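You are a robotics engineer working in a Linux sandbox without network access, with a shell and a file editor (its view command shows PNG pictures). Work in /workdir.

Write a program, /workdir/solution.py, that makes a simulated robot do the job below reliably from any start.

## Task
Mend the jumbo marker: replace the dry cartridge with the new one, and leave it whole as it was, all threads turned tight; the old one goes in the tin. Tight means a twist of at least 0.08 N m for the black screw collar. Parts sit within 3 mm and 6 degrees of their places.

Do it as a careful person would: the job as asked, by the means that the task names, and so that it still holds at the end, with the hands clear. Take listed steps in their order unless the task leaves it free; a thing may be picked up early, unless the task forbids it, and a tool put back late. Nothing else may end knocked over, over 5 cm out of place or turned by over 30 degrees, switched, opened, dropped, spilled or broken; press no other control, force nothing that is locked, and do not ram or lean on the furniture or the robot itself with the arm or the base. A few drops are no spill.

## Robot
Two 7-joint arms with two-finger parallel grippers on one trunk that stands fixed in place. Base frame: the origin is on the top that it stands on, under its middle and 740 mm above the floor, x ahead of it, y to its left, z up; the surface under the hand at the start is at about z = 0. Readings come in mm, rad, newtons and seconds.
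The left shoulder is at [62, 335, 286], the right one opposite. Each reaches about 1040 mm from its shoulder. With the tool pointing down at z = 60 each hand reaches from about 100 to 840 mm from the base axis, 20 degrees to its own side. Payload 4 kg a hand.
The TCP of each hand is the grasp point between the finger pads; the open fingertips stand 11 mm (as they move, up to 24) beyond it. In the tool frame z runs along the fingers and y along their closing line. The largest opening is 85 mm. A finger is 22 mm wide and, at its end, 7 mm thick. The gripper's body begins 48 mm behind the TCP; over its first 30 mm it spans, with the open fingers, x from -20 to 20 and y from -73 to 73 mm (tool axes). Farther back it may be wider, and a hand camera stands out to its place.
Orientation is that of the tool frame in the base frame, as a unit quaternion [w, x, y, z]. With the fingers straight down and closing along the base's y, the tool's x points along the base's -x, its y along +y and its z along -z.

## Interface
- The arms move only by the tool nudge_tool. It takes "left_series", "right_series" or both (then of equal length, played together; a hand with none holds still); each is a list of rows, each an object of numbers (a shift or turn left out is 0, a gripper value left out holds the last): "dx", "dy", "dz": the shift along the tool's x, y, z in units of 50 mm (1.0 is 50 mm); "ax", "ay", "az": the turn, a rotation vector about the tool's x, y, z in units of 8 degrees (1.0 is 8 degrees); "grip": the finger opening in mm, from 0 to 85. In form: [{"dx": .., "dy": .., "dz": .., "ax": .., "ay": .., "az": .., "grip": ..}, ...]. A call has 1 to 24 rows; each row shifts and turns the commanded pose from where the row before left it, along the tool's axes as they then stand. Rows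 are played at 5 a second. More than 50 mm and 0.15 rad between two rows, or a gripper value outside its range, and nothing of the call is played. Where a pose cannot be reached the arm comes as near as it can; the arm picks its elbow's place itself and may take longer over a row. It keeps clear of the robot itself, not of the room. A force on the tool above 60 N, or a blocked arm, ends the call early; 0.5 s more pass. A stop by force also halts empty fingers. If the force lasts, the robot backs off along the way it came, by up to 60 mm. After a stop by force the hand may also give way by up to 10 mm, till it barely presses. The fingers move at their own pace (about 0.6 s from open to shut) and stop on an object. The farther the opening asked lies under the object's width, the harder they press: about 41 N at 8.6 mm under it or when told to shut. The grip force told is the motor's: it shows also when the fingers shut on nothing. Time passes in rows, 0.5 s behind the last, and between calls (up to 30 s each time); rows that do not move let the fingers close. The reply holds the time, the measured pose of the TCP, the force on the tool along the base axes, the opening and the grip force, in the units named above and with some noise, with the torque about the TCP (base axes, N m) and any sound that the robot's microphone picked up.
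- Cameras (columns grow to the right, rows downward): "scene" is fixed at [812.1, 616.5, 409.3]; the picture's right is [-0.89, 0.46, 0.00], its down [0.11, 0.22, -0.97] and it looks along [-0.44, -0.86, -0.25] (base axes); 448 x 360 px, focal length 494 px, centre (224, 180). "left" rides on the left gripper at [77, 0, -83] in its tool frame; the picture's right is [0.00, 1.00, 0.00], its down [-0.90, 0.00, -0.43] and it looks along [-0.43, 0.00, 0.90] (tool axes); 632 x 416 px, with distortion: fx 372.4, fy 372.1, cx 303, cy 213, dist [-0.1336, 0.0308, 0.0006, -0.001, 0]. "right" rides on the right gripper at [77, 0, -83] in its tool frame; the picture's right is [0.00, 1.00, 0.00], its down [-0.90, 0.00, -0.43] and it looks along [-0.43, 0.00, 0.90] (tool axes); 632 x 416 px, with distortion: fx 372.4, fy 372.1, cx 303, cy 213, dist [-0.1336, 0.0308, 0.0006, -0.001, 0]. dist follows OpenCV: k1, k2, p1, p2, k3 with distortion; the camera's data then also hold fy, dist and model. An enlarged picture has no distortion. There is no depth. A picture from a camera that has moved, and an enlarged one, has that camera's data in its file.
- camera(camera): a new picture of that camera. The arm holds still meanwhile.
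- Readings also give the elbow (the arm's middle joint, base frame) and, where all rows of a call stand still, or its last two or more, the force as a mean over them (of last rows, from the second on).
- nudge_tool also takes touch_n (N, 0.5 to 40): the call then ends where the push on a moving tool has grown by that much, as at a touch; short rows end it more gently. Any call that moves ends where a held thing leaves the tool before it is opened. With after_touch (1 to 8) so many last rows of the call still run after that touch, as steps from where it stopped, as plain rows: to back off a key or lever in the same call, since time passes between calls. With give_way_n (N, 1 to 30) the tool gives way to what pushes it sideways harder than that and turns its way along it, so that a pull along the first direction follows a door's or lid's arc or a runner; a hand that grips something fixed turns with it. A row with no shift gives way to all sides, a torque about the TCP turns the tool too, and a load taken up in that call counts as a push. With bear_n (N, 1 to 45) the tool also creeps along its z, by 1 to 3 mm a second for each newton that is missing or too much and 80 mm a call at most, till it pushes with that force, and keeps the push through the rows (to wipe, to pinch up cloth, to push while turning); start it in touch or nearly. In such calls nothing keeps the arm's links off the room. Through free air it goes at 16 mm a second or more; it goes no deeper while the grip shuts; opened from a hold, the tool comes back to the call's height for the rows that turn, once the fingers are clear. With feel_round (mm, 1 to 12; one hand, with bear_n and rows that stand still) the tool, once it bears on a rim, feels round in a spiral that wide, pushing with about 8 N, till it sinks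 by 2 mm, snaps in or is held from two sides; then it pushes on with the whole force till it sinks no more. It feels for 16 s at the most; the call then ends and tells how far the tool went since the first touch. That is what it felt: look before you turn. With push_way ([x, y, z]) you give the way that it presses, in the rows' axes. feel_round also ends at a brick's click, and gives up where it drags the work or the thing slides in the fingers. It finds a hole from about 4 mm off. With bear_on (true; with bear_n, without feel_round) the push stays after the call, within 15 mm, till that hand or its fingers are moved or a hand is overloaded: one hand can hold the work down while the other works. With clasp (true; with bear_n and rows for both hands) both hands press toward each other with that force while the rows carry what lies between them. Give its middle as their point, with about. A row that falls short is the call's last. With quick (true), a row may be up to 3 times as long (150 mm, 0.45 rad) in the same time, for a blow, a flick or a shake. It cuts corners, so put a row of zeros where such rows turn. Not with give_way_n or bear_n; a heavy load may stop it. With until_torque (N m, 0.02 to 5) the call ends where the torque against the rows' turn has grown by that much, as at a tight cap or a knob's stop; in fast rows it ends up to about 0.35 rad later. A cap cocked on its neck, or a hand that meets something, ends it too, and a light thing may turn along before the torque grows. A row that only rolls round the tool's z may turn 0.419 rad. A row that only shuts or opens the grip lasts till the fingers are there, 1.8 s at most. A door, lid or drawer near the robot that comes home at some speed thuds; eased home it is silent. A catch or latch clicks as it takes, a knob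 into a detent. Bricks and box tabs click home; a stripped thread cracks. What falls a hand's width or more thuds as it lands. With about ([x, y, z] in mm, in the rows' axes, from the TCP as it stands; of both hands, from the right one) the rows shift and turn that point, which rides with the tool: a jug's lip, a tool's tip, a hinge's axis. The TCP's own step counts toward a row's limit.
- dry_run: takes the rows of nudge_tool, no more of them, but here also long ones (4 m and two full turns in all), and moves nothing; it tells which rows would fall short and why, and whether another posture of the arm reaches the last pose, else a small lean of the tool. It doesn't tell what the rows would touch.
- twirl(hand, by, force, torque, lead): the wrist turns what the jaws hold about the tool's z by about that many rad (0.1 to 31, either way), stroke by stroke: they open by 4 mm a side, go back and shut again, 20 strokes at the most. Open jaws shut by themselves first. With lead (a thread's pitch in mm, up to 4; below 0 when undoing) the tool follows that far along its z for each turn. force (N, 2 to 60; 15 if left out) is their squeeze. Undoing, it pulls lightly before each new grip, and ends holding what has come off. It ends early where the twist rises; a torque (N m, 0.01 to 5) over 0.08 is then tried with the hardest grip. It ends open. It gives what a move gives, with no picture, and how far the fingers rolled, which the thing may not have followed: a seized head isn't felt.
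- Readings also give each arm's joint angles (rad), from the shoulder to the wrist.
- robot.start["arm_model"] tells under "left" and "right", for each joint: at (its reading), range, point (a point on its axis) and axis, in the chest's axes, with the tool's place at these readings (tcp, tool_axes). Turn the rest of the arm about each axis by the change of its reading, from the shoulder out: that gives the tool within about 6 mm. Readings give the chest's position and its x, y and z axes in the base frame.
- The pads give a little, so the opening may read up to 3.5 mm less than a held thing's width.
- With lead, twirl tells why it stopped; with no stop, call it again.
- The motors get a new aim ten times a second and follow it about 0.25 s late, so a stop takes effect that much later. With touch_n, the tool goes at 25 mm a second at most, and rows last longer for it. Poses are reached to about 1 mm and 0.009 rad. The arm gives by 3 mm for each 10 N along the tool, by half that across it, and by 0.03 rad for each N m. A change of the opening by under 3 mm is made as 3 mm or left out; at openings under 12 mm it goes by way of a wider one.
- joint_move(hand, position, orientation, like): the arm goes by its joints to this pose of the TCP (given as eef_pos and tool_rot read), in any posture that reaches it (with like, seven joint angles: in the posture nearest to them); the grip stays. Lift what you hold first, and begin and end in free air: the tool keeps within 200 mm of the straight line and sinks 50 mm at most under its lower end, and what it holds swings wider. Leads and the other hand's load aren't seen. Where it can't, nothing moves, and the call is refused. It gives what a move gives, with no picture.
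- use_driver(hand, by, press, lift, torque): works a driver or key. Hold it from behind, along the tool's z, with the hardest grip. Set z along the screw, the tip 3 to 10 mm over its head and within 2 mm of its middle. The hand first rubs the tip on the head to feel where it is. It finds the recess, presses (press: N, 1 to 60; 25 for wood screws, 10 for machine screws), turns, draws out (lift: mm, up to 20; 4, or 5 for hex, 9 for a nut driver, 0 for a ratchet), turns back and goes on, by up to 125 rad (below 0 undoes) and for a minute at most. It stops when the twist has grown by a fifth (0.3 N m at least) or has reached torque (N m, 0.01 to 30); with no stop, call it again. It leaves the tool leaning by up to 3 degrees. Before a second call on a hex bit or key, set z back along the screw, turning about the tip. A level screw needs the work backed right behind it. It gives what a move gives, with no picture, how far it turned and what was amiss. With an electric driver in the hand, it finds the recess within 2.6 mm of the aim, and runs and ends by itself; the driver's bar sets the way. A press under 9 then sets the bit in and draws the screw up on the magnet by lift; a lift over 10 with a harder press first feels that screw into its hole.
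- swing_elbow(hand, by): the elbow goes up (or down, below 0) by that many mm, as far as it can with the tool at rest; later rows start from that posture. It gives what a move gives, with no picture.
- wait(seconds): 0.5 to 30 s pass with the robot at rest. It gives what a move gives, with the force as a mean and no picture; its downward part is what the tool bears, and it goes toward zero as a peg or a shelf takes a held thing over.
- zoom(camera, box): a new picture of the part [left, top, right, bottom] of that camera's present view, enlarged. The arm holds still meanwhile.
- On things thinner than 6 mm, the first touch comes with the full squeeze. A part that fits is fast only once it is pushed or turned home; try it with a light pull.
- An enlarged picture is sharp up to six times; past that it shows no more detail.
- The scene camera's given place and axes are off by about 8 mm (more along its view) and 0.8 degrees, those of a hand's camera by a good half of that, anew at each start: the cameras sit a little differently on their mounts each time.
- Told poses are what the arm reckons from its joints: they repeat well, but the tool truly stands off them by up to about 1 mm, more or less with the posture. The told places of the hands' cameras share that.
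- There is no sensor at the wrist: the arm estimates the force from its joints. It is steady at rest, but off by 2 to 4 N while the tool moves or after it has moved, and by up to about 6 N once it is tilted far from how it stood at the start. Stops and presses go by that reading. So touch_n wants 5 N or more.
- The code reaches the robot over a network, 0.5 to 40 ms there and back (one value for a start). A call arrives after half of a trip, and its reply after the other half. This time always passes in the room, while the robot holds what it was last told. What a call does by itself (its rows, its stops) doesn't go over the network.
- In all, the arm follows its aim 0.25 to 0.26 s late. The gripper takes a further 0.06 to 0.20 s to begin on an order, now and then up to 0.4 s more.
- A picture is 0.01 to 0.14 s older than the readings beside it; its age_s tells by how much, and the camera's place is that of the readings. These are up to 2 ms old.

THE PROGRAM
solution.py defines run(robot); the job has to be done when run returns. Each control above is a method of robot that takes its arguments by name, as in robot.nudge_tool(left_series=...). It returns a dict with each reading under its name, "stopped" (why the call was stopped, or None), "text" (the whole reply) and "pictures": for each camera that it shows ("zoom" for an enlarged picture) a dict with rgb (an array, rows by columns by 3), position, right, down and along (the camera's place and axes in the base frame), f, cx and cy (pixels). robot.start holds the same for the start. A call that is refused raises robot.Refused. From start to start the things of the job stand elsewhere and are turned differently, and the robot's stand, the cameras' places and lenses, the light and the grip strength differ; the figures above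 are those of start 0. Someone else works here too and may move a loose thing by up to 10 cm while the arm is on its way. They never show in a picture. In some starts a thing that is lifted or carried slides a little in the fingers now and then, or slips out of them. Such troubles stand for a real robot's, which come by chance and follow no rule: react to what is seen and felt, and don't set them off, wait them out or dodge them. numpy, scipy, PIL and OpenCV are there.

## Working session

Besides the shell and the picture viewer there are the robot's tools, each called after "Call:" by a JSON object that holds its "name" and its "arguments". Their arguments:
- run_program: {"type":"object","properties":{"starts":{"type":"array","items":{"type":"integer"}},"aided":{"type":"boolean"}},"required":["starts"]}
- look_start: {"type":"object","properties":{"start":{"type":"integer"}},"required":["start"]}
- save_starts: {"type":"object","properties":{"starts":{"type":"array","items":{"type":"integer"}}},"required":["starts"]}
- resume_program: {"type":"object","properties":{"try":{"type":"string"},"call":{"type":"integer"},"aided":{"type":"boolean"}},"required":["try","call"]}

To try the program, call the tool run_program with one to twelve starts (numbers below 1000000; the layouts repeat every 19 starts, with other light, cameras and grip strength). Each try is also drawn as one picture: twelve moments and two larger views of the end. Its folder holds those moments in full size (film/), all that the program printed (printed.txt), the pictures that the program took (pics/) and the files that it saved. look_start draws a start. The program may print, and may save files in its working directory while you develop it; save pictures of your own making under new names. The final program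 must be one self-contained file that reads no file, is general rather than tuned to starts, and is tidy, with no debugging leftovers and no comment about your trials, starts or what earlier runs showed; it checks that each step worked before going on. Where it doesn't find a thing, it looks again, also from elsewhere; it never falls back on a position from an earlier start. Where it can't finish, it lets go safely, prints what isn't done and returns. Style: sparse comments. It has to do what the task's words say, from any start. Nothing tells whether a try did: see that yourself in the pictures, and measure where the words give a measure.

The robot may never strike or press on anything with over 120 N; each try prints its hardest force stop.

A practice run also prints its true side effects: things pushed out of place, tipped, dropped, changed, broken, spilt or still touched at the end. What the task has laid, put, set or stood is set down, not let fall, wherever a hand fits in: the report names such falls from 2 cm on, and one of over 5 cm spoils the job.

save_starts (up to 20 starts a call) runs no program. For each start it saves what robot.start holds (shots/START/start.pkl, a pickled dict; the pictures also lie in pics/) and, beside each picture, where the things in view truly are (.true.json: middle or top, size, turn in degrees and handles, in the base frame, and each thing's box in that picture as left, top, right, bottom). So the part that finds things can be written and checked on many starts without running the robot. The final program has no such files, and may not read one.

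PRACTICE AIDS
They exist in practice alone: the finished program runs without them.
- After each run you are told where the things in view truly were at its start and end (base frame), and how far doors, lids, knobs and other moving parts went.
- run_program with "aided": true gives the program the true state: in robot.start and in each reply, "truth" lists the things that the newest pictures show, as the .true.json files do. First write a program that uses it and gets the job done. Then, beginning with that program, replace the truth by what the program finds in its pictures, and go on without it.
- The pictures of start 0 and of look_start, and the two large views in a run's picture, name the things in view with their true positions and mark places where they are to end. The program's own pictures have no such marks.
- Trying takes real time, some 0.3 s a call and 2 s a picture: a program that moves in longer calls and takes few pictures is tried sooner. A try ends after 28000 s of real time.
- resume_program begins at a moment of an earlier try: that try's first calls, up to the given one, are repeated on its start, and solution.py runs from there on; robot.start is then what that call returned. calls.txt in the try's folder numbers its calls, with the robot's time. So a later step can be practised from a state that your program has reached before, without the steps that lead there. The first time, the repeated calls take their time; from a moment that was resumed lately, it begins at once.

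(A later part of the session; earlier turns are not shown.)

```bash
cd /workdir && cat src/a_head.py src/b_vision.py
```

```text
"""Replaces the dry cartridge of a jumbo marker.

The right hand steadies the barrel in its block while the left takes the marker apart and
builds it up again; the right lays the dry cartridge in the tin. Lengths in mm, angles in degrees.
"""
from collections import namedtuple

import cv2
import numpy as np
from scipy.optimize import least_squares
from scipy.spatial.transform import Rotation

UP = np.array([0.0, 0.0, 1.0])
STILL = np.zeros(6)


class Trouble(Exception):
    pass


# ---------------------------------------------------------------- geometry

def heading(az):
    return np.array([np.cos(np.radians(az)), np.sin(np.radians(az)), 0.0])


def azimuth(v):
    return np.degrees(np.arctan2(v[1], v[0]))


def wrap(angle, period=360):
    return (angle + period / 2) % period - period / 2


def at(p, z):
    return np.array([p[0], p[1], z], float)


def frame(az, lean=0.0):
    """Tool axes with the fingers down and the camera behind them; lean tips them toward az."""
    u, s, c = heading(az), np.sin(np.radians(lean)), np.cos(np.radians(lean))
    x, z = -u * c - UP * s, u * s - UP * c
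    return np.column_stack([x, np.cross(z, x), z])


def placed(points, x, y, yaw=0.0):
    return np.asarray(points, float) @ np.array([heading(yaw), heading(yaw + 90), UP]) + [x, y, 0]


def lathe(*profile, n=48):
    a = np.arange(n) * 2 * np.pi / n
    return np.vstack([np.c_[r * np.cos(a), r * np.sin(a), np.full(n, z)] for r, z in profile])


def slab(a, b, low, high, r=2.2):
    corners = np.array([[i * (a - r), j * (b - r), z] for i in (-1, 1) for j in (-1, 1) for z in (low + r, high - r)])
    ways = np.array([w for w in np.ndindex(3, 3, 3) if w != (1, 1, 1)]) - 1.0
    return (corners[:, None] + r * ways / np.linalg.norm(ways, axis=1)[:, None]).reshape(-1, 3)


# A convex shape, the colour that sets it off, and the span of its own z in which its outline shows.
Solid = namedtuple('Solid', 'points colour low high', defaults=(-np.inf, np.inf))

MAT = 9.0
BLOCK = Solid(slab(35.1, 35.1, MAT, 43), 'wood', 20)
STAND = Solid(slab(50.1, 22.2, MAT, 28.8), 'wood', 15)
NIB_HOLE = Solid(lathe((5, 28.8)), 'dark')
SPARE_SPOT, STAND_SPOT, NIB_SPOT = (-6, 170, 0), (20, 170, 0), (46, 170, 0)
CAP_ON = Solid(lathe((15.2, 132), (15.2, 166), (13.2, 168)), 'blue', 134)
SPARE = Solid(lathe((10, 35), (10, 124.5), (9.5, 125)), 'blue', 45)


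# ---------------------------------------------------------------- vision

class View:
    """A picture; mount is the camera's error, a shift and a turn in its own axes."""

    def __init__(self, picture, mount=STILL):
        self.mount = mount
        self.place = np.array(picture['position'], float)
        self.axes = Rotation.from_matrix([picture[k] for k in ('right', 'down', 'along')]).as_matrix()
        self.focal = np.array([picture['f'], picture.get('fy', picture['f'])])
        self.centre = np.array([picture['cx'], picture['cy']])
        self.dist = picture.get('dist', np.zeros(5))
        self.rgb = picture['rgb'].astype(np.float32)
        r, g, b = self.rgb.transpose(2, 0, 1)
        self.colour = {'blue': b - (r + g) / 2, 'wood': r - b, 'dark': -(r + g + b) / 3, 'light': np.minimum(r, b)}
        r, g, b = cv2.blur(self.rgb, (3, 3)).transpose(2, 0, 1)
        total = r + g + b + 20
        blue = (b - np.maximum(r, g)) / total
        self.kind = {'blue': np.clip(blue / 0.1 - 0.8, 0, 1),
                     'wood': np.clip((r - b) / total / 0.04, 0, 1),
                     'mat': np.clip((g - r) / total / 0.03 - 0.5, 0, 1) * (blue < 0.08)}
        self.open = np.ones(total.shape, np.float32)

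    def hide(self, points):
        cv2.fillConvexPoly(self.open, cv2.convexHull(np.rint(self.project(points)).astype(np.int32)), 0)

    def sample(self, image, points, outside=0.0):
        pixels = self.project(points).astype(np.float32)
        return cv2.remap(image, pixels[..., 0], pixels[..., 1], cv2.INTER_LINEAR, borderValue=(outside,) * 3)

    def learn_mat(self, points):
        """Tells colourless things by their tint against that of the mat, most of which the points must show."""
        logs = np.log(cv2.GaussianBlur(self.rgb, (0, 0), 1.5) + 8)
        shown = (self.sample(self.open, points) > 0.99) & (self.sample(self.kind['mat'], points) > 0.5)
        if shown.sum() < 10:
            shown = self.sample(self.open, points) >= 0
        r, g, b = (logs - np.median(self.sample(logs, points)[shown], axis=0)).transpose(2, 0, 1)
        grey = (r + b - 2 * g > 0.07) & (np.abs(r - b) < 0.25)
        self.kind.update(grey=grey.astype(np.float32), dark=(grey & (g < -0.1)).astype(np.float32),
                         light=(grey & (g > 0)).astype(np.float32))

    def project(self, points, mount=None):
        mount = self.mount if mount is None else mount
        turn = Rotation.from_rotvec(np.radians(mount[3:])).as_matrix()
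        d = ((points - self.place) @ self.axes.T - mount[:3]) @ turn
        depth = np.maximum(d[..., 2], 1.0)
        x, y = d[..., 0] / depth, d[..., 1] / depth
        k1, k2, p1, p2 = self.dist[:4]
        r2 = np.minimum(x * x + y * y, 2)
        k = 1 + k1 * r2 + k2 * r2 * r2
        bent = [x * k + 2 * p1 * x * y + p2 * (r2 + 2 * x * x), y * k + p1 * (r2 + 2 * y * y) + 2 * p2 * x * y]
        return np.stack(bent, -1) * self.focal + self.centre

    def share(self, kind, points):
        """The share of the points, along their last axis but one, that show this kind of surface."""
        image = self.kind[kind]
        col, row = np.moveaxis(np.rint(self.project(points)).astype(int), -1, 0)
        inside = (col >= 0) & (col < image.shape[1]) & (row >= 0) & (row < image.shape[0])
        return (image[row * inside, col * inside] * inside).mean(-1)

    def outline(self, points, mount, gap=3):
        """Samples of the outline, as weights of pairs of the points, and its outward normals."""
        pixels = self.project(points, mount)
        first = cv2.convexHull(pixels.astype(np.float32), returnPoints=False)[:, 0]
        second = np.roll(first, -1)
        sides = pixels[second] - pixels[first]
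        lengths = np.linalg.norm(sides, axis=1) + 1e-9
        ends = np.r_[0, np.cumsum(lengths)]
        way = np.arange(0, ends[-1], max(gap, ends[-1] / 600))
        k = np.searchsorted(ends, way, 'right') - 1
        part = ((way - ends[k]) / lengths[k])[:, None]
        return first[k], second[k], part, sides[k, ::-1] * [1, -1] / lengths[k, None]

    def edges(self, colour, pixels, normals, reach, least=10):
        """How far out along each normal the colour falls most steeply, whether it does, and whether it is in view."""
        t = np.arange(-reach - 2, reach + 2.01, 0.5)
        grid = (pixels[:, None] + t[None, :, None] * normals[:, None]).astype(np.float32)
        line = cv2.remap(self.colour[colour], grid[..., 0], grid[..., 1], cv2.INTER_LINEAR, borderValue=np.nan)
        fall = sum(line[:, 4 - k:len(t) - 4 - k] - line[:, 4 + k:len(t) - 4 + k] for k in (1, 2, 3, 4)) / 4
        seen = np.isfinite(fall).all(1) & (cv2.remap(self.open, grid[..., 0], grid[..., 1], cv2.INTER_NEAREST)[:, len(t) // 2 - 3:len(t) // 2 + 4] > 0).all(1)
        fall = np.nan_to_num(fall)
        k, n = fall[:, 1:-1].argmax(1) + 1, np.arange(len(pixels))
        a, b, c = fall[n, k - 1], fall[n, k], fall[n, k + 1]
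        return t[k + 4] + 0.25 * (a - c) / np.minimum(a - 2 * b + c, -1e-6), seen & (b > least) & (b >= a) & (b >= c), seen


def between(points, first, second, part):
    return points[first] * (1 - part) + points[second] * part


def fit(views, solids, arrange, guess, spread, reach=10, mount=False):
    """Fits the outlines of solids, whose points arrange(values) places, to the edges in the views.

    With mount, the first six values are the camera's error. Returns the values, and for each solid
    the share of its outline that lies on an edge.
    """
    guess = np.array(guess, float)
    values = guess
    for span in [r for r in (30, 20, 14, 10, 6, 4, 3, 2) if r <= reach]:
        marks, shown = [], np.zeros(len(solids))
        for k, (solid, points) in enumerate(zip(solids, arrange(values))):
            for view in views:
                error = values[:6] if mount else None
                *pair, normals = view.outline(points, error)
                pixels = view.project(between(points, *pair), error)
                offset, found, seen = view.edges(solid.colour, pixels, normals, span)
                height = between(solid.points, *pair)[:, 2]
                seen &= (height >= solid.low) & (height <= solid.high)
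                found &= seen
                shown[k] += seen.sum()
                if found.any():
                    marks.append((view, k, [a[found] for a in pair], normals[found], (pixels + offset[:, None] * normals)[found]))

        def misses(v):
            points = arrange(v)
            return [((view.project(between(points[k], *pair), v[:6] if mount else None) - edge) * normals).sum(1)
                    for view, k, pair, normals, edge in marks]

        values = least_squares(lambda v: np.concatenate(misses(v) + [(v - guess) / spread]), values,
                               loss='cauchy', f_scale=max(0.5, span / 5), max_nfev=8).x
    hits = np.zeros(len(solids))
    for mark, miss in zip(marks, misses(values)):
        hits[mark[1]] += (np.abs(miss) < 1).sum()
    return values, hits / np.maximum(shown, 20)


def spot_board(view):
    """The best guess in one view: a score, the marker's place and the board's yaw."""
    grid = np.stack(np.meshgrid(np.arange(100, 850, 5.0), np.arange(-500, 500, 5.0), [0]), -1).reshape(-1, 1, 3)
    score = view.share('blue', grid + np.outer([140, 150, 160], UP))
    grid, score = grid[score > 0.3], score[score > 0.3]
    score *= view.share('wood', grid + lathe((27, 43), n=12)) * view.share('mat', grid + lathe((75, MAT), n=16))
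    yaws = np.arange(-180, 180, 2.0)
    spare = np.array([placed(np.add(SPARE_SPOT, np.outer(range(50, 121, 14), UP)), 0, 0, yaw) for yaw in yaws])
    stand = np.array([placed(np.add(STAND_SPOT, lathe((17, 28.8), n=8) * [2.4, 1, 1]), 0, 0, yaw) for yaw in yaws])
    best = 0.0, None, None
    for k in np.argsort(-score)[:30]:
        both = score[k] * view.share('blue', grid[k] + spare) * view.share('wood', grid[k] + stand)
        if both.max() > best[0]:
            best = both.max(), grid[k, 0], yaws[both.argmax()]
    return best


def spot_oblong(view, kind, half, height, centre, span):
    """The oblong of this kind and these half sizes that stands out most near centre: score, place and yaw."""
    cell, rim = min(2.5, half[1] / 4), min(14, half[1] + 2)
    ticks = np.arange(-span - half[0] - rim, span + half[0] + rim, cell)
    grid = np.stack(np.meshgrid(centre[0] + ticks, centre[1] + ticks, [height]), -1)[:, :, 0]
    plan = view.sample((2 * view.kind[kind] - 1) * view.open, grid)
    near = np.linalg.norm(grid - at(centre, height), axis=-1) < span
    size = int((np.hypot(*half) + rim) / cell) + 1
    x, y = np.meshgrid(*[np.arange(-size, size + 1) * cell] * 2)
    best = -1.0, None, None
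    for yaw in range(0, 180, 4):
        c, s, _ = heading(yaw)
        out = np.maximum(np.abs(x * c + y * s) - half[0], np.abs(y * c - x * s) - half[1])
        inside, ring = out < 0, (out >= 0) & (out < rim)
        score = cv2.filter2D(plan, -1, (inside / inside.sum() - ring / ring.sum()) / 2, borderType=cv2.BORDER_CONSTANT) * near
        if score.max() > best[0]:
            best = score.max(), grid.reshape(-1, 3)[score.argmax()], yaw
    return best
```

```bash
cd /workdir && cat src/c_motion.py src/d_job.py; cat dev/load.py; ls dev runs
```

```text
# ---------------------------------------------------------------- motion

class Link:
    """The robot and its newest readings."""

    def __init__(self, robot):
        self.robot, self.state = robot, robot.start

    def call(self, tool, **arguments):
        reply = getattr(self.robot, tool)(**arguments)
        self.state = {**self.state, **reply}
        return reply


class Arm:
    """One hand and its camera. Its orientation is kept as the az and lean of frame()."""

    def __init__(self, link, hand):
        self.link, self.hand, self.az = link, hand, 0.0
        self.mount = np.zeros(6)
        self.sync()

    def read(self, name):
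        return np.array(self.link.state[f'{self.hand}_{name}'], float)

    @property
    def position(self):
        return self.read('eef_pos')

    @property
    def axes(self):
        return Rotation.from_quat(np.roll(self.read('tool_rot'), -1)).as_matrix()

    @property
    def width(self):
        return float(self.read('width'))

    def sync(self):
        self.goal, self.aim = self.position, self.axes
        self.az += wrap(azimuth(self.aim[:, 1]) - 90 - self.az)
        self.lean = np.degrees(np.arctan2(self.aim[:, 2] @ heading(self.az), -self.aim[2, 2]))

    def look(self):
        view = View(self.link.call('camera', camera=self.hand)['pictures'][self.hand], self.mount)
        tip = 24.5 - 12 * (self.width / 85) ** 2
        for side in (-1, 1):
            for x, inner, outer, back, front in ((12, 0, 9, -20, tip), (15, 0, 20, -32, -12), (20, 0, 34, -70, -28)):
                corners = [[i * x, side * (self.width / 2 + y), z] for i in (-1, 1) for y in (inner - 0.5, outer) for z in (back, front)]
                view.hide(self.position + corners @ self.axes.T)
        return view

    def play(self, rows, **options):
        return self.link.call('nudge_tool', **{f'{self.hand}_series': rows}, **options)

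    def grip(self, opening):
        self.play([{'grip': float(opening)}])
        return self.width

    def load(self):
        """Force and torque at rest."""
        self.play([{}] * 4)
        return self.read('force'), self.read('ft_torque')

    def shift(self, by, az=None, lean=None, step=40.0, turn=8.0, grip=None, **options):
        """Moves the commanded pose in a straight line. Tells whether a stop ended the move."""
        start = np.array([self.az, self.lean])
        change = np.array([self.az if az is None else az, self.lean if lean is None else lean]) - start
        count = int(np.ceil(max(1, np.linalg.norm(by) / step, np.linalg.norm(change) / turn)))
        shares = np.linspace(0, 1, count + 1)
        steps = np.diff(np.round(np.outer(shares, by), 1), axis=0)
        origin = self.goal
        for first in range(0, count, 24):
            rows = []
            for k in range(first, min(count, first + 24)):
                angles = start + shares[k + 1] * change
                axes = frame(*angles)
                twist = np.degrees(Rotation.from_matrix(self.aim.T @ axes).as_rotvec())
                rows.append(dict(zip(('dx', 'dy', 'dz', 'ax', 'ay', 'az'), np.r_[steps[k] @ self.aim / 50, twist / 8].tolist())))
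                self.goal, self.aim, (self.az, self.lean) = self.goal + steps[k], axes, angles
            if grip is not None:
                rows[0]['grip'] = float(grip)
            if self.play(rows, **options)['stopped']:
                if 'touch_n' in options and not change.any():
                    self.goal = origin + by * ((self.position - origin) @ by) / (by @ by)
                else:
                    self.sync()
                return True
        return False

    def go(self, place, az=None, lean=None, within=2.0, **options):
        """Goes through free air to a pose, and trims what error is left."""
        az, lean = self.az if az is None else az, self.lean if lean is None else lean
        stopped = self.shift(place - self.goal, az, lean, **options)
        for _ in range(0 if stopped else 4):
            error = place - self.position
            if np.abs(error).max() > 3 or np.degrees(Rotation.from_matrix(self.aim.T @ self.axes).magnitude()) > 1.5:
                self.sync()
                self.shift(error, az, lean, step=15)
            elif np.abs(error).max() > within:
                self.shift(error / 2)
            else:
                return
        if np.linalg.norm(place - self.position) > 3:
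            raise Trouble(f'the {self.hand} hand did not get to {np.round(place).tolist()}')

    def rise(self, height, **options):
        if self.position[2] < height - 2:
            self.go(at(self.goal, height), **options)

    def lower(self, height, force=6.0, step=3.0):
        """Feels its way straight down. Tells whether it touched something."""
        return self.shift(UP * (height - self.goal[2]), step=step, touch_n=force)

    def swing(self, place, az, lean, like):
        """Goes to a pose by the joints, in the posture nearest to like."""
        turn = np.roll(Rotation.from_matrix(frame(az, lean)).as_quat(), 1)
        self.link.call('joint_move', hand=self.hand, position=place.tolist(), orientation=turn.tolist(), like=like)
        self.az = az
        self.sync()


# ---------------------------------------------------------------- the job

TRAVEL = 205.0
HOLD_HEIGHT, HOLD_LEAN = 80.0, -80.0
HOLD_POSTURE = [-0.2, 0.7, 0.0, 1.8, 1.6, -1.0, 0.0]


class Job:
    def __init__(self, robot):
        self.link = Link(robot)
        self.left, self.right = Arm(self.link, 'left'), Arm(self.link, 'right')

    def on_board(self, spot):
        return placed(spot, *self.origin[:2], self.yaw)

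    def find_board(self):
        score, self.origin, self.yaw = max((spot_board(View(p)) for p in self.link.state['pictures'].values()), key=lambda g: g[0])
        self.left.go(self.on_board((0, 70, 330)), 0, 0)
        view = self.left.look()
        score, self.origin, self.yaw = spot_board(view)
        return view

    def survey(self):
        views = [self.find_board()]
        toward = 105
        self.toward, self.front = heading(toward), toward - 90
        solids = [CAP_ON, SPARE, BLOCK, STAND, NIB_HOLE]

        def arrange(v):
            cap, spare, stand = (np.r_[v[k:k + 2], 0] for k in (9, 11, 13))
            spots = [cap, spare + SPARE_SPOT, 0, stand + STAND_SPOT, stand + NIB_SPOT]
            return [placed(solid.points + spot, *v[6:9]) for solid, spot in zip(solids, spots)]

        values = np.r_[STILL, self.origin[:2], self.yaw, np.zeros(6)]
        spread = np.r_[3, 3, 3, 0.3, 0.3, 0.3, 30, 30, 10, [0.3] * 6]
        values, _ = fit(views, solids, arrange, values, spread, 30, mount=True)
        self.origin, self.yaw = at(values[6:], 0), values[8]
        self.right.swing(at(self.origin, 300) - 150 * self.toward, self.front + 270, HOLD_LEAN, HOLD_POSTURE)
        seen_right = [self.right.look()]
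        self.right.go(at(self.origin, 130) - 130 * self.toward, grip=50)
        seen_right.append(self.right.look())
        spread[:6] = 10, 10, 10, 1, 1, 1
        spread[9:] = 1
        for spot, turn in (((0, 60, 250), 60), ((0, 110, 230), 120), ((0, 130, 215), 180), ((0, 20, 215), 180), ((0, 0, 215), 0)):
            self.left.go(self.on_board(spot), self.front + turn)
            views.append(self.left.look())
            values, match = fit(views, solids, arrange, values, spread, 20, mount=True)
            print('survey', values, match)
        self.left.mount[:] = values[:6]
        self.origin, self.yaw = at(values[6:], 0), values[8]
        self.axis = self.on_board(np.r_[values[9:11], 0])
        self.spare = self.on_board(np.r_[values[11:13], 0] + SPARE_SPOT)
        self.nib_hole = self.on_board(np.r_[values[13:15], 0] + NIB_SPOT)
        scene = arrange(values)[:4]
        self.right.go(at(self.origin, 95) - 60 * self.toward)
        seen_right.append(self.right.look())
        for count in (1, 2, 3):
            self.right.mount[:], match = fit(seen_right[:count], solids[:4], lambda v: scene, self.right.mount, spread[:6], 30 if count == 1 else 14, mount=True)
            print('right', self.right.mount, match)

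    def hold_barrel(self):
        reach = frame(self.front + 270, HOLD_LEAN)[:, 2]
        self.right.go(at(self.axis, HOLD_HEIGHT) - 60 * reach, self.front + 270, HOLD_LEAN, grip=50)
        self.right.go(at(self.axis, HOLD_HEIGHT) - 8 * reach, step=15, within=0.4)
        self.right.grip(0)

    def find_tin(self, near):
        view = self.right.look()
        view.hide(self.right.position + lathe((12, -70), (12, 70))[:, ::-1] @ self.right.axes.T + 13 * self.right.axes[:, 2])
        view.learn_mat(self.on_board(np.stack(np.meshgrid(np.arange(-110, 171, 10), np.arange(-300, 301, 10), [MAT]), -1)[:, :, 0]))
        score, place, yaw = spot_oblong(view, 'grey', (80, 55), 36, near, 140)
        print('tin', score, place, yaw)
        return place, yaw

    def both(self):
        return [self.left.look(), self.right.look()]

    def travel(self, goal, az, height=TRAVEL, **options):
        self.left.rise(height)
        self.left.go(at(goal, height), az, 0, **options)

    def park(self, spot, az, height, opening):
        self.travel(spot, az)
        self.left.go(at(spot, height + 14), step=30, within=0.4)
        self.left.look()
        self.left.lower(height - 4, 5)
        self.left.grip(opening)
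        self.left.rise(height + 70)
        self.left.look()

    def fetch(self, spot, az, height, opening, squeeze=0):
        self.travel(spot, az, grip=opening)
        self.left.go(at(spot, max(height + 70, 160)))
        self.left.look()
        self.left.go(at(spot, height), step=25, within=0.4)
        self.left.grip(squeeze)
        self.left.shift(UP * 25, step=6)

    def press(self, top, force):
        self.left.rise(top + 34)
        self.left.grip(0)
        self.left.lower(top + 15, 8)
        self.left.load()
        self.left.lower(top + 5, force - 8, step=1.5)
        self.left.load()
        self.left.shift(UP * 15, step=5)
        self.left.rise(TRAVEL, grip=45)

    def run(self):
        left, right = self.left, self.right
        self.survey()
        self.hold_barrel()
        self.both()
        cap_spot, collar_spot = self.on_board((70, 80, 0)), self.on_board((125, 140, 0))
        across, behind = self.yaw + 90, self.yaw + 180
        # cap
        left.go(at(self.axis, 160), self.front, grip=50, step=20, within=0.4)
        left.grip(0)
        left.shift(UP * 45, step=3)
        self.both()
        self.park(cap_spot, across, 37, 50)
        # collar
        self.travel(self.axis, -15)
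        self.both()
        left.go(at(self.axis, 127), step=20, within=0.4)
        for stroke in range(4):
            left.grip(0)
            left.shift(UP * 1.7, left.az + 300)
            if stroke < 3:
                left.grip(45)
                left.shift(UP * 0, left.az - 300)
        left.shift(UP * 20, step=3, touch_n=8)
        left.go(at(self.axis, 188), step=10)
        left.go(at(self.axis, 188), self.front + 180)
        self.both()
        self.park(collar_spot, across, 36, 50)
        # nib
        self.travel(self.axis, self.front, grip=30)
        self.both()
        left.go(at(self.axis, 157), step=20, within=0.4)
        left.grip(10)
        left.shift(UP * 16, step=4)
        self.both()
        self.park(self.nib_hole, behind, 56, 28)
        # dry cartridge
        self.travel(self.axis, self.front, grip=35)
        self.both()
        left.go(at(self.axis, 138), step=20, within=0.4)
        left.grip(0)
        left.shift(UP * 35, step=4)
        left.grip(35)
        self.both()
        left.go(at(self.axis, 142), step=10, within=0.4)
        left.grip(0)
        left.shift(UP * 95, step=6)
        self.both()
        right.grip(50)
        right.go(right.position - 60 * self.toward + 12 * UP)
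        middle = at(self.axis, left.position[2] - 48)
        right.go(middle - 70 * self.toward, lean=-90)
        right.look()
        right.go(middle - 13 * self.toward, step=15)
        right.grip(0)
        left.grip(45)
        left.shift(UP * 60)
        right.look()
        tin, tin_yaw = self.on_board((30, -210, 0)), self.yaw + 90
        right.go(at(tin, 220), lean=0)
        tin, tin_yaw = self.find_tin(tin)
        delta = wrap(tin_yaw - self.front - 270, 180)
        right.go(at(tin, 120), self.front + 270 + delta - np.clip(delta, -25, 25))
        tin, tin_yaw = self.find_tin(tin)
        right.go(at(tin, 120))
        right.go(at(tin, 55))
        right.look()
        right.lower(30, 5)
        right.grip(35)
        right.rise(170)
        right.look()
        right.go(at(self.axis, 170) - 100 * self.toward, self.front + 270, HOLD_LEAN, grip=50)
        right.look()
        self.hold_barrel()
        self.travel(self.axis, self.front, grip=35)
        self.both()
        # new cartridge
        self.fetch(self.spare, self.front, 117, 35)
        self.travel(self.axis, self.front, 235)
        left.go(at(self.axis, 225), within=0.4)
        self.both()
        left.lower(140, 25, step=4)
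        left.grip(35)
        left.rise(185)
        left.grip(0)
        left.lower(140, 25, step=2)
        left.load()
        left.shift(UP * 15, step=5)
        left.rise(TRAVEL, grip=45)
        self.both()
        # nib
        self.fetch(self.nib_hole, behind, 57, 28, 10)
        self.travel(self.axis, self.front)
        left.go(at(self.axis, 173), within=0.4)
        self.both()
        left.lower(152, 5, step=2)
        left.grip(30)
        left.rise(TRAVEL, grip=50)
        self.both()
        # collar
        self.fetch(collar_spot, across, 36, 50)
        self.travel(self.axis, self.front + 180)
        left.go(at(self.axis, 188), within=0.4)
        self.both()
        left.go(at(self.axis, 188), 285, within=0.4)
        left.lower(126, 5, step=3)
        for stroke in range(3):
            left.grip(0)
            left.shift(-UP * 1.6, left.az - 290, until_torque=0.5)
            left.grip(45)
            left.shift(UP * 0, 285 if stroke < 2 else 200)
        for _ in range(4):
            reply = self.link.call('twirl', hand='left', by=8.0, force=15, torque=0.2, lead=2)
            left.sync()
            if reply['fingers rolled'] < 0.2:
                break
        left.grip(50)
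        left.rise(TRAVEL)
        left.go(at(self.axis, TRAVEL), self.front + 180)
        self.both()
        # cap
        self.fetch(cap_spot, across, 37, 50)
        self.travel(self.axis, self.front)
        left.go(at(self.axis, 188), within=0.4)
        self.both()
        left.lower(173, 6)
        self.both()
        left.lower(150, 20, step=1.5)
        left.load()
        left.grip(50)
        left.rise(TRAVEL)
        self.both()
        left.grip(0)
        left.lower(175, 30, step=1.5)
        left.load()
        left.shift(UP * 15, step=5)
        left.rise(220, grip=45)
        self.both()
        right.grip(50)
        right.go(right.position - 90 * self.toward + 30 * UP)
        left.rise(300)
        self.both()


def run(robot):
    Job(robot).run()
import json,glob,sys,re
exec(''.join(open(f).read() for f in sorted(glob.glob('/workdir/src/*.py'))))
np.set_printoptions(precision=2, suppress=True, linewidth=170)
def pic(f):
    d = json.load(open(f[:-4]+'.json')); d['rgb'] = cv2.imread(f)[..., ::-1]; return d
dev:
cal0.py
cal1.py
col0.py
crop.py
e1.py
e10.py
e11.py
e12.py
e13.py
e2.py
e3.py
e4.py
e5.py
e6.py
e7.py
e8.py
e9.py
kin0.py
last.sh
lib0.py
load.py
mont.py
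p1.py
p2.py
p3.py
p4.py
slides.py
t1.py
t2.py
t3.py
t_spot.py
vis0.py
wrap.py

runs:
001_start0
003_start0
004_start0
005_start0
006_start0
007_start0
008_start0
008_start7
008_start9
009_start0
010_start0
011_start0
011_start17
012_start0
013_start0
014_start0
015_start0
017_start1
018_start1
019_start1
020_start1
021_start12
021_start17
021_start2
021_start22
021_start27
021_start30
021_start33
021_start5
022_start1
```

```bash
cd /workdir && cat dev/crop.py dev/mont.py; ls runs/021_start2/pics | grep png | tr '\n' ' '; grep -n "cam " runs/021_start2/log.txt | head -90
```

```text
import sys,cv2,numpy as np,glob
run=sys.argv[1]; t=[]
for n in sys.argv[2:]:
    f=glob.glob(f'{run}/pics/{int(n):03d}_*.png')[0]; im=cv2.imread(f)[:,175:435].copy()
    cv2.putText(im,f.split('/')[-1][:-4],(4,14),0,0.5,(0,255,255),1); t.append(im)
while len(t)%6: t.append(t[0]*0)
cv2.imwrite('v/m.png',np.vstack([np.hstack(t[i:i+6]) for i in range(0,len(t),6)]))
import sys,cv2,numpy as np,glob
out,cols=sys.argv[1],int(sys.argv[2]); fs=[]
for a in sys.argv[3:]: fs+=sorted(glob.glob(a))
W=min(632,int(__import__("os").environ.get("MW",1500))//cols);H=int(W*416/632)
t=[]
for f in fs:
    im=cv2.imread(f); s=min(W/im.shape[1],H/im.shape[0]); im=cv2.resize(im,None,fx=s,fy=s,interpolation=cv2.INTER_AREA)
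    c=np.zeros((H,W,3),np.uint8); c[:im.shape[0],:im.shape[1]]=im[:H,:W]
    cv2.putText(c,f.split('/')[-1][:-4],(4,14),0,0.5,(0,255,255),1); t.append(c)
while len(t)%cols: t.append(np.zeros((H,W,3),np.uint8))
cv2.imwrite(out,np.vstack([np.hstack(t[i:i+cols]) for i in range(0,len(t),cols)]))
000_left.png 000_right.png 000_scene.png 002_left.png 005_right.png 007_right.png 009_left.png 012_left.png 014_left.png 016_left.png 019_left.png 021_right.png 030_left.png 031_right.png 041_left.png 042_right.png 048_left.png 052_left.png 056_left.png 057_right.png 096_left.png 097_right.png 102_left.png 107_left.png 110_left.png 111_right.png 120_left.png 121_right.png 130_left.png 134_left.png 138_left.png 139_right.png 149_left.png 150_right.png 157_left.png 158_right.png 162_right.png 167_right.png 170_right.png 172_right.png 175_right.png 179_right.png 181_right.png 191_left.png 192_right.png 195_left.png 207_left.png 208_right.png 218_left.png 219_right.png 223_left.png 234_left.png 235_right.png 239_left.png 240_right.png 243_left.png 255_left.png 256_right.png 290_left.png 291_right.png 295_left.png 310_left.png 311_right.png 313_left.png 314_right.png 320_left.png 321_right.png 327_left.png 328_right.png 332_left.png 333_right.png 3:2 cam l
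5:4 cam r
7:6 cam r
9:8 cam l
12:10 cam l
15:12 cam l
18:14 cam l
21:16 cam l
24:18 cam r
35:26 cam l
36:27 cam r
44:35 cam l   {NIB(479,0,138,90,0)}
45:36 cam r
50:41 cam l
54:45 cam l   {NIB(479,0,138,90,0)}
57:48 cam l
58:49 cam r
88:79 cam l   {DRY(479,0,74,90,0)}
89:80 cam r
94:85 cam l
98:89 cam l
101:92 cam l
102:93 cam r
110:101 cam l
111:102 cam r
119:110 cam l
123:114 cam l
126:117 cam l
127:118 cam r
136:127 cam l
137:128 cam r
143:134 cam l   {DRY(480,-1,204,90,0)}
144:135 cam r
148:139 cam r
153:144 cam r
155:146 cam r
158:148 cam r
162:151 cam r
166:155 cam r
168:157 cam r
177:166 cam l
178:167 cam r
181:170 cam l
192:181 cam l
193:182 cam r
202:191 cam l
203:192 cam r
206:195 cam l
216:205 cam l   {NIB(480,0,153,90,1)}
217:206 cam r
221:210 cam l
222:211 cam r
225:214 cam l
236:225 cam l
237:226 cam r
267:256 cam l
268:257 cam r
271:260 cam l
286:275 cam l
287:276 cam r
289:278 cam l
290:279 cam r
295:284 cam l
296:285 cam r
302:291 cam l
303:292 cam r
307:296 cam l
308:297 cam r
```

```bash
cd /workdir && P=runs/021_start2/pics; MW=1896 python3 dev/mont.py v/m.png 3 $P/041_left.png $P/042_right.png $P/056_left.png $P/096_left.png $P/097_right.png $P/120_left.png $P/121_right.png $P/207_left.png $P/208_right.png $P/234_left.png $P/235_right.png $P/311_right.png
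```

```text
(no output)
```

View /workdir/v/m.png

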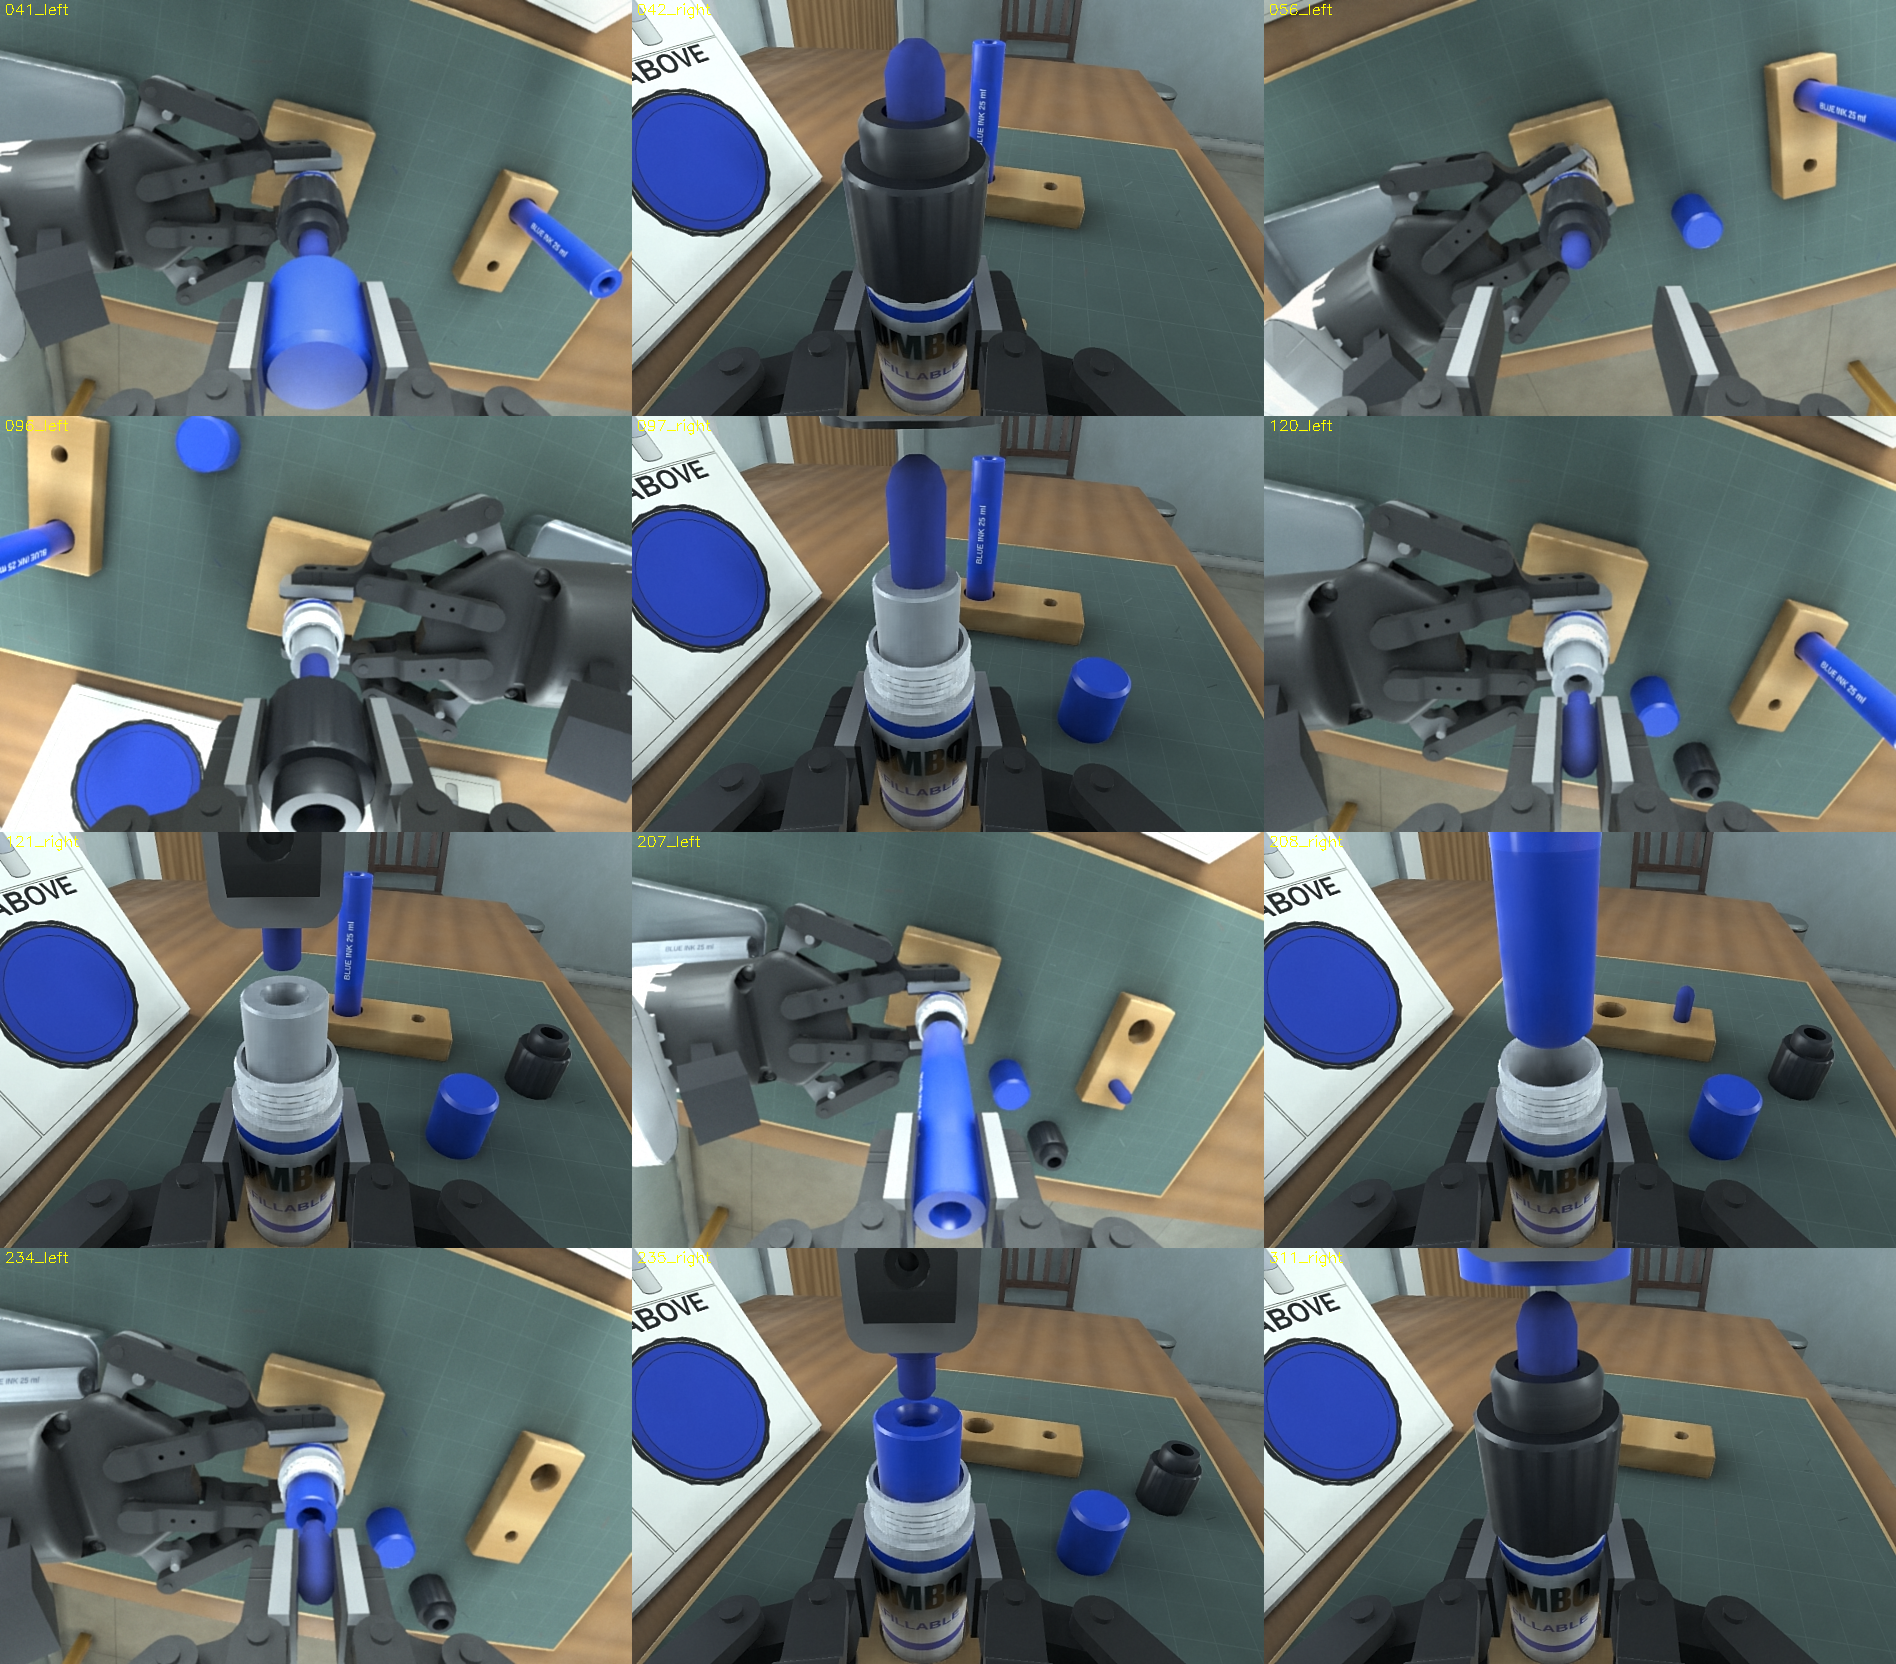

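```bash
cd /workdir && sed -n '183,200p;203,226p;238,266p' runs/021_start2/log.txt | grep -v " cam " | cut -c1-290 | sed 's/ oz[0-9.]*//' | awk 'NR<=8 || /touch|twi|until/' ; echo; sed -n '283,300p' runs/021_start2/log.txt | grep -v " cam "| cut -c1-250; grep -h "twi" runs/021_start{5,12,17}/log.txt | cut -c60-400
```

```text
172 nud l t234 [474.0,170.6,117.4] az14.9 ln0.2 F[0.0,-0.4,0.5] Tz-0.01 w35.5 g0 oT-0.05 
173 nud l t234 [473.4,169.7,117.4] az14.9 ln0.2 F[0.1,-0.8,0.0] Tz-0.03 w35.5 g0 oT-0.05 
174 nud l t235 [473.5,169.7,117.6] az14.9 ln0.2 F[0.1,-0.7,0.3] Tz-0.04 w35.5 g0 oT-0.07 
175 nud l t236 [473.6,169.7,116.2] az14.9 ln0.2 F[0.2,-0.9,1.9] Tz-0.04 w35.5 g0 oT-0.05 
176 nud l t237 [473.6,169.8,116.2] az14.9 ln0.2 F[0.0,-0.7,1.8] Tz-0.04 w19.6 g31 oT-0.04 
177 nud l t238 [474.1,170.0,141.7] az14.9 ln0.2 F[0.9,0.1,-1.5] Tz-0.22 w19.6 g31 oT-0.04    {NEW(475,170,94,90,0)}
178 nud l t239 [473.6,169.5,235.4] az14.8 ln0.2 F[2.0,-0.8,-1.6] Tz-0.12 w19.6 g31 oT-0.05    {NEW(474,169,188,90,0)}
179 nud l t241 [479.5,0.2,233.9] az14.9 ln0.3 F[0.2,0.5,-0.7] Tz-0.01 w19.6 g30 oT-0.04    {NEW(480,0,187,90,0)}
183 nud l t246 [479.7,-0.6,149.5] az14.8 ln0.2 F[-2.3,1.5,17.2] Tz0.09 w19.6 g31 oT-0.03 touch=25   {NEW(480,-1,102,90,0) BAR(480,-1,63,90,0)}
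187 nud l t255 [479.5,-0.1,154.1] az14.7 ln0.3 F[0.8,-1.0,1.7] Tz0.0 w0.0 g25 oT-0.02 touch=25 >> stopped in row 23 (left hand): the force on the tool changed by as much as was asked; the commanded pose now lies on the row's line, as far along as the tool got   {NEW(480,-1,74,90,0) 
207 nud l t280 [479.4,-0.6,158.5] az14.8 ln0.1 F[1.0,-0.7,2.1] Tz0.0 w11.5 g18 oT0.01 touch=5 >> stopped in row 11 (left hand): the force on the tool changed by as much as was asked; the commanded pose now lies on the row's line, as far along as the tool got   {NIB(480,-1,138,90,1)}
232 nud l t309 [479.6,-1.2,134.1] az-75.4 ln-0.1 F[0.9,0.7,1.9] Tz0.1 w31.8 g31 oT-0.06 touch=5 >> stopped in row 21 (left hand): the force on the tool changed by as much as was asked; the commanded pose now lies on the row's line, as far along as the tool got   {COL(479,-1,128,-151
234 nud l t315 [479.1,-0.6,132.9] az-263.4 ln-0.1 F[1.6,-0.5,0.1] Tz-0.09 w31.8 g31 oT-0.04 until=0.5   {NEW(480,-1,74,90,0) NIB(480,-1,138,90,0) COL(480,-1,127,21,0) BAR(480,-1,63,90,0)}
235 nud l t318 [479.0,-0.5,132.4] az-5.0 ln0.2 F[2.1,-0.9,1.1] Tz-0.01 w31.8 g31 oT-0.2 until=0.5   {NIB(479,0,138,90,0) COL(479,0,126,-80,0) BAR(479,-1,63,90,0)}
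240 nud l t335 [479.4,-0.9,131.2] az-263.5 ln-0.0 F[0.2,-1.9,1.4] Tz-0.06 w32.9 g31 oT-0.16 until=0.5   {NIB(479,0,138,90,0) COL(479,0,125,91,0) BAR(480,0,63,90,0)}
241 nud l t338 [479.1,-0.3,131.0] az-5.0 ln-0.1 F[0.6,-0.6,0.4] Tz0.04 w32.9 g30 oT-0.02 until=0.5   {NIB(480,0,138,90,0) COL(480,0,125,-11,0) BAR(480,-1,63,90,0)}
246 nud l t354 [479.3,-0.9,129.9] az-263.5 ln-0.2 F[1.1,-1.3,2.4] Tz-0.04 w32.9 g31 oT0.12 until=0.5   {NIB(480,0,138,90,0) COL(479,0,124,161,0) BAR(480,0,63,90,0)}
247 nud l t357 [479.1,-0.6,129.4] az-5.4 ln0.0 F[0.1,-0.2,1.9] Tz-0.04 w32.9 g31 oT-0.07 until=0.5   {COL(480,0,123,59,0) BAR(480,-1,63,90,0)}
251 twi l t382 [479.7,-0.6,128.2] az40.0 ln-0.3 F[0.8,0.6,0.1] Tz-0.02 w48.5 g0 oT0.15  >> fingers rolled: 3.735 | strokes: 3 | stopped: the twist at the wrist rose to the torque asked for   {NEW(480,-1,74,87,0) NIB(480,0,138,88,0) COL(480,-1,122,-154,0) BAR(479,0,63,88,0)}
252 twi l t394 [480.2,-0.8,128.3] az36.8 ln-0.4 F[1.8,-0.2,1.2] Tz0.01 w48.5 g0 oT0.03  >> fingers rolled: 0.017 | strokes: 2 | stopped: the twist at the wrist rose to the torque asked for   {NEW(480,-1,74,84,0) NIB(480,-1,138,84,0) COL(480,-1,122,-157,0) BAR(480,-1,63,84,0)}

272 nud l t420 [479.1,-0.9,188.1] az14.9 ln0.1 F[0.4,0.7,1.4] Tz-0.06 w29.6 g30 oz82.1 oT0.03    {CAP(479,-1,178,90,0)}
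273 nud l t421 [479.7,0.1,188.2] az14.9 ln0.1 F[0.1,1.0,1.0] Tz-0.06 w29.6 g30 oz82.1 oT0.03    {CAP(480,0,178,90,0)}
274 nud l t422 [479.6,-0.1,188.2] az14.9 ln0.1 F[0.4,0.8,0.9] Tz-0.06 w29.6 g30 oz82.1 oT0.04 
277 nud l t424 [479.4,-0.1,173.2] az14.9 ln0.1 F[0.5,-0.6,2.5] Tz0.07 w29.6 g30 oz82.1 oT0.04 touch=6   {CAP(479,0,163,90,0)}
280 nud l t427 [480.5,-1.6,161.3] az14.9 ln0.4 F[-1.8,2.4,18.9] Tz0.02 w29.6 g31 oz82.1 oT-0.04 touch=20   {CAP(480,-2,151,90,0)}
281 nud l t429 [480.5,-1.6,161.3] az14.9 ln0.4 F[-1.7,2.5,18.6] Tz0.03 w29.6 g31 oz82.1 oT-0.04 
282 nud l t430 [480.2,-1.6,160.6] az14.9 ln0.4 F[0.8,-0.7,2.3] Tz0.03 w50.0 g0 oz82.1 oT-0.03    {CAP(480,-2,152,90,0)}
283 nud l t431 [478.9,0.2,205.4] az15.1 ln0.1 F[0.7,-0.1,0.9] Tz-0.19 w50.0 g0 oz82.1 oT-0.02 
286 nud l t432 [479.0,-0.2,204.9] az15.1 ln0.1 F[1.2,0.1,1.9] Tz-0.14 w0.0 g25 oz82.1 oT-0.02 
287 nud l t438 [479.5,-0.7,192.3] az15.1 ln-0.0 F[1.5,0.7,2.6] Tz-0.03 w0.0 g25 oz82.2 oT0.0 touch=30 >> heard: snap | stopped in row 21 (left hand): the force on the tool changed by as much as was asked; the commanded pose now lies on the row's line
288 nud l t439 [479.5,-0.6,192.4] az15.1 ln0.1 F[1.4,0.6,2.0] Tz-0.03 w0.0 g25 oz82.2 oT0.0    {CAP(480,-2,150,90,1)}
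289 nud l t440 [479.4,-0.7,207.2] az15.1 ln0.1 F[0.8,-0.1,-1.0] Tz-0.21 w0.0 g25 oz82.0 oT-0.01    {CAP(481,-2,150,90,1)}
,-0.7] Tz0.05 w48.5 g0 oz81.7 oT-0.02  >> fingers rolled: 3.683 | strokes: 3 | stopped: the twist at the wrist rose to the torque asked for   {NEW(431,50,74,87,0) NIB(431,50,138,87,0) COL(431,50,122,-153,0) BAR(431,50,63,87,0)}
,-0.6] Tz0.09 w48.5 g0 oz81.7 oT0.03  >> fingers rolled: 0.017 | strokes: 2 | stopped: the twist at the wrist rose to the torque asked for
.7,2.1] Tz-0.08 w48.4 g0 oz81.1 oT0.39  >> fingers rolled: 5.655 | strokes: 4 | stopped: the twist at the wrist rose to the torque asked for   {NEW(430,-50,74,89,0) NIB(430,-50,138,89,0) COL(430,-50,122,87,0) BAR(430,-50,63,89,0)}
.1,-0.3] Tz-0.01 w48.4 g0 oz81.1 oT0.44  >> fingers rolled: 0.035 | strokes: 2 | stopped: the twist at the wrist rose to the torque asked for   {NEW(430,-51,74,88,0) NIB(430,-50,138,88,0) COL(430,-50,122,85,0) BAR(430,-50,63,88,0)}
0.3] Tz0.03 w48.3 g0 oz81.3 oT-0.19  >> fingers rolled: 3.386 | strokes: 3 | stopped: the twist at the wrist rose to the torque asked for   {NEW(375,49,74,47,0) NIB(374,49,138,62,0) COL(374,49,122,178,0) BAR(374,49,63,44,0)}
-0.7] Tz0.0 w48.3 g0 oz81.2 oT-0.12  >> fingers rolled: 0.035 | strokes: 2 | stopped: the twist at the wrist rose to the torque asked for   {NEW(375,49,74,41,0) NIB(374,49,138,56,0) COL(375,49,122,171,0) BAR(375,49,63,38,0)}
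```

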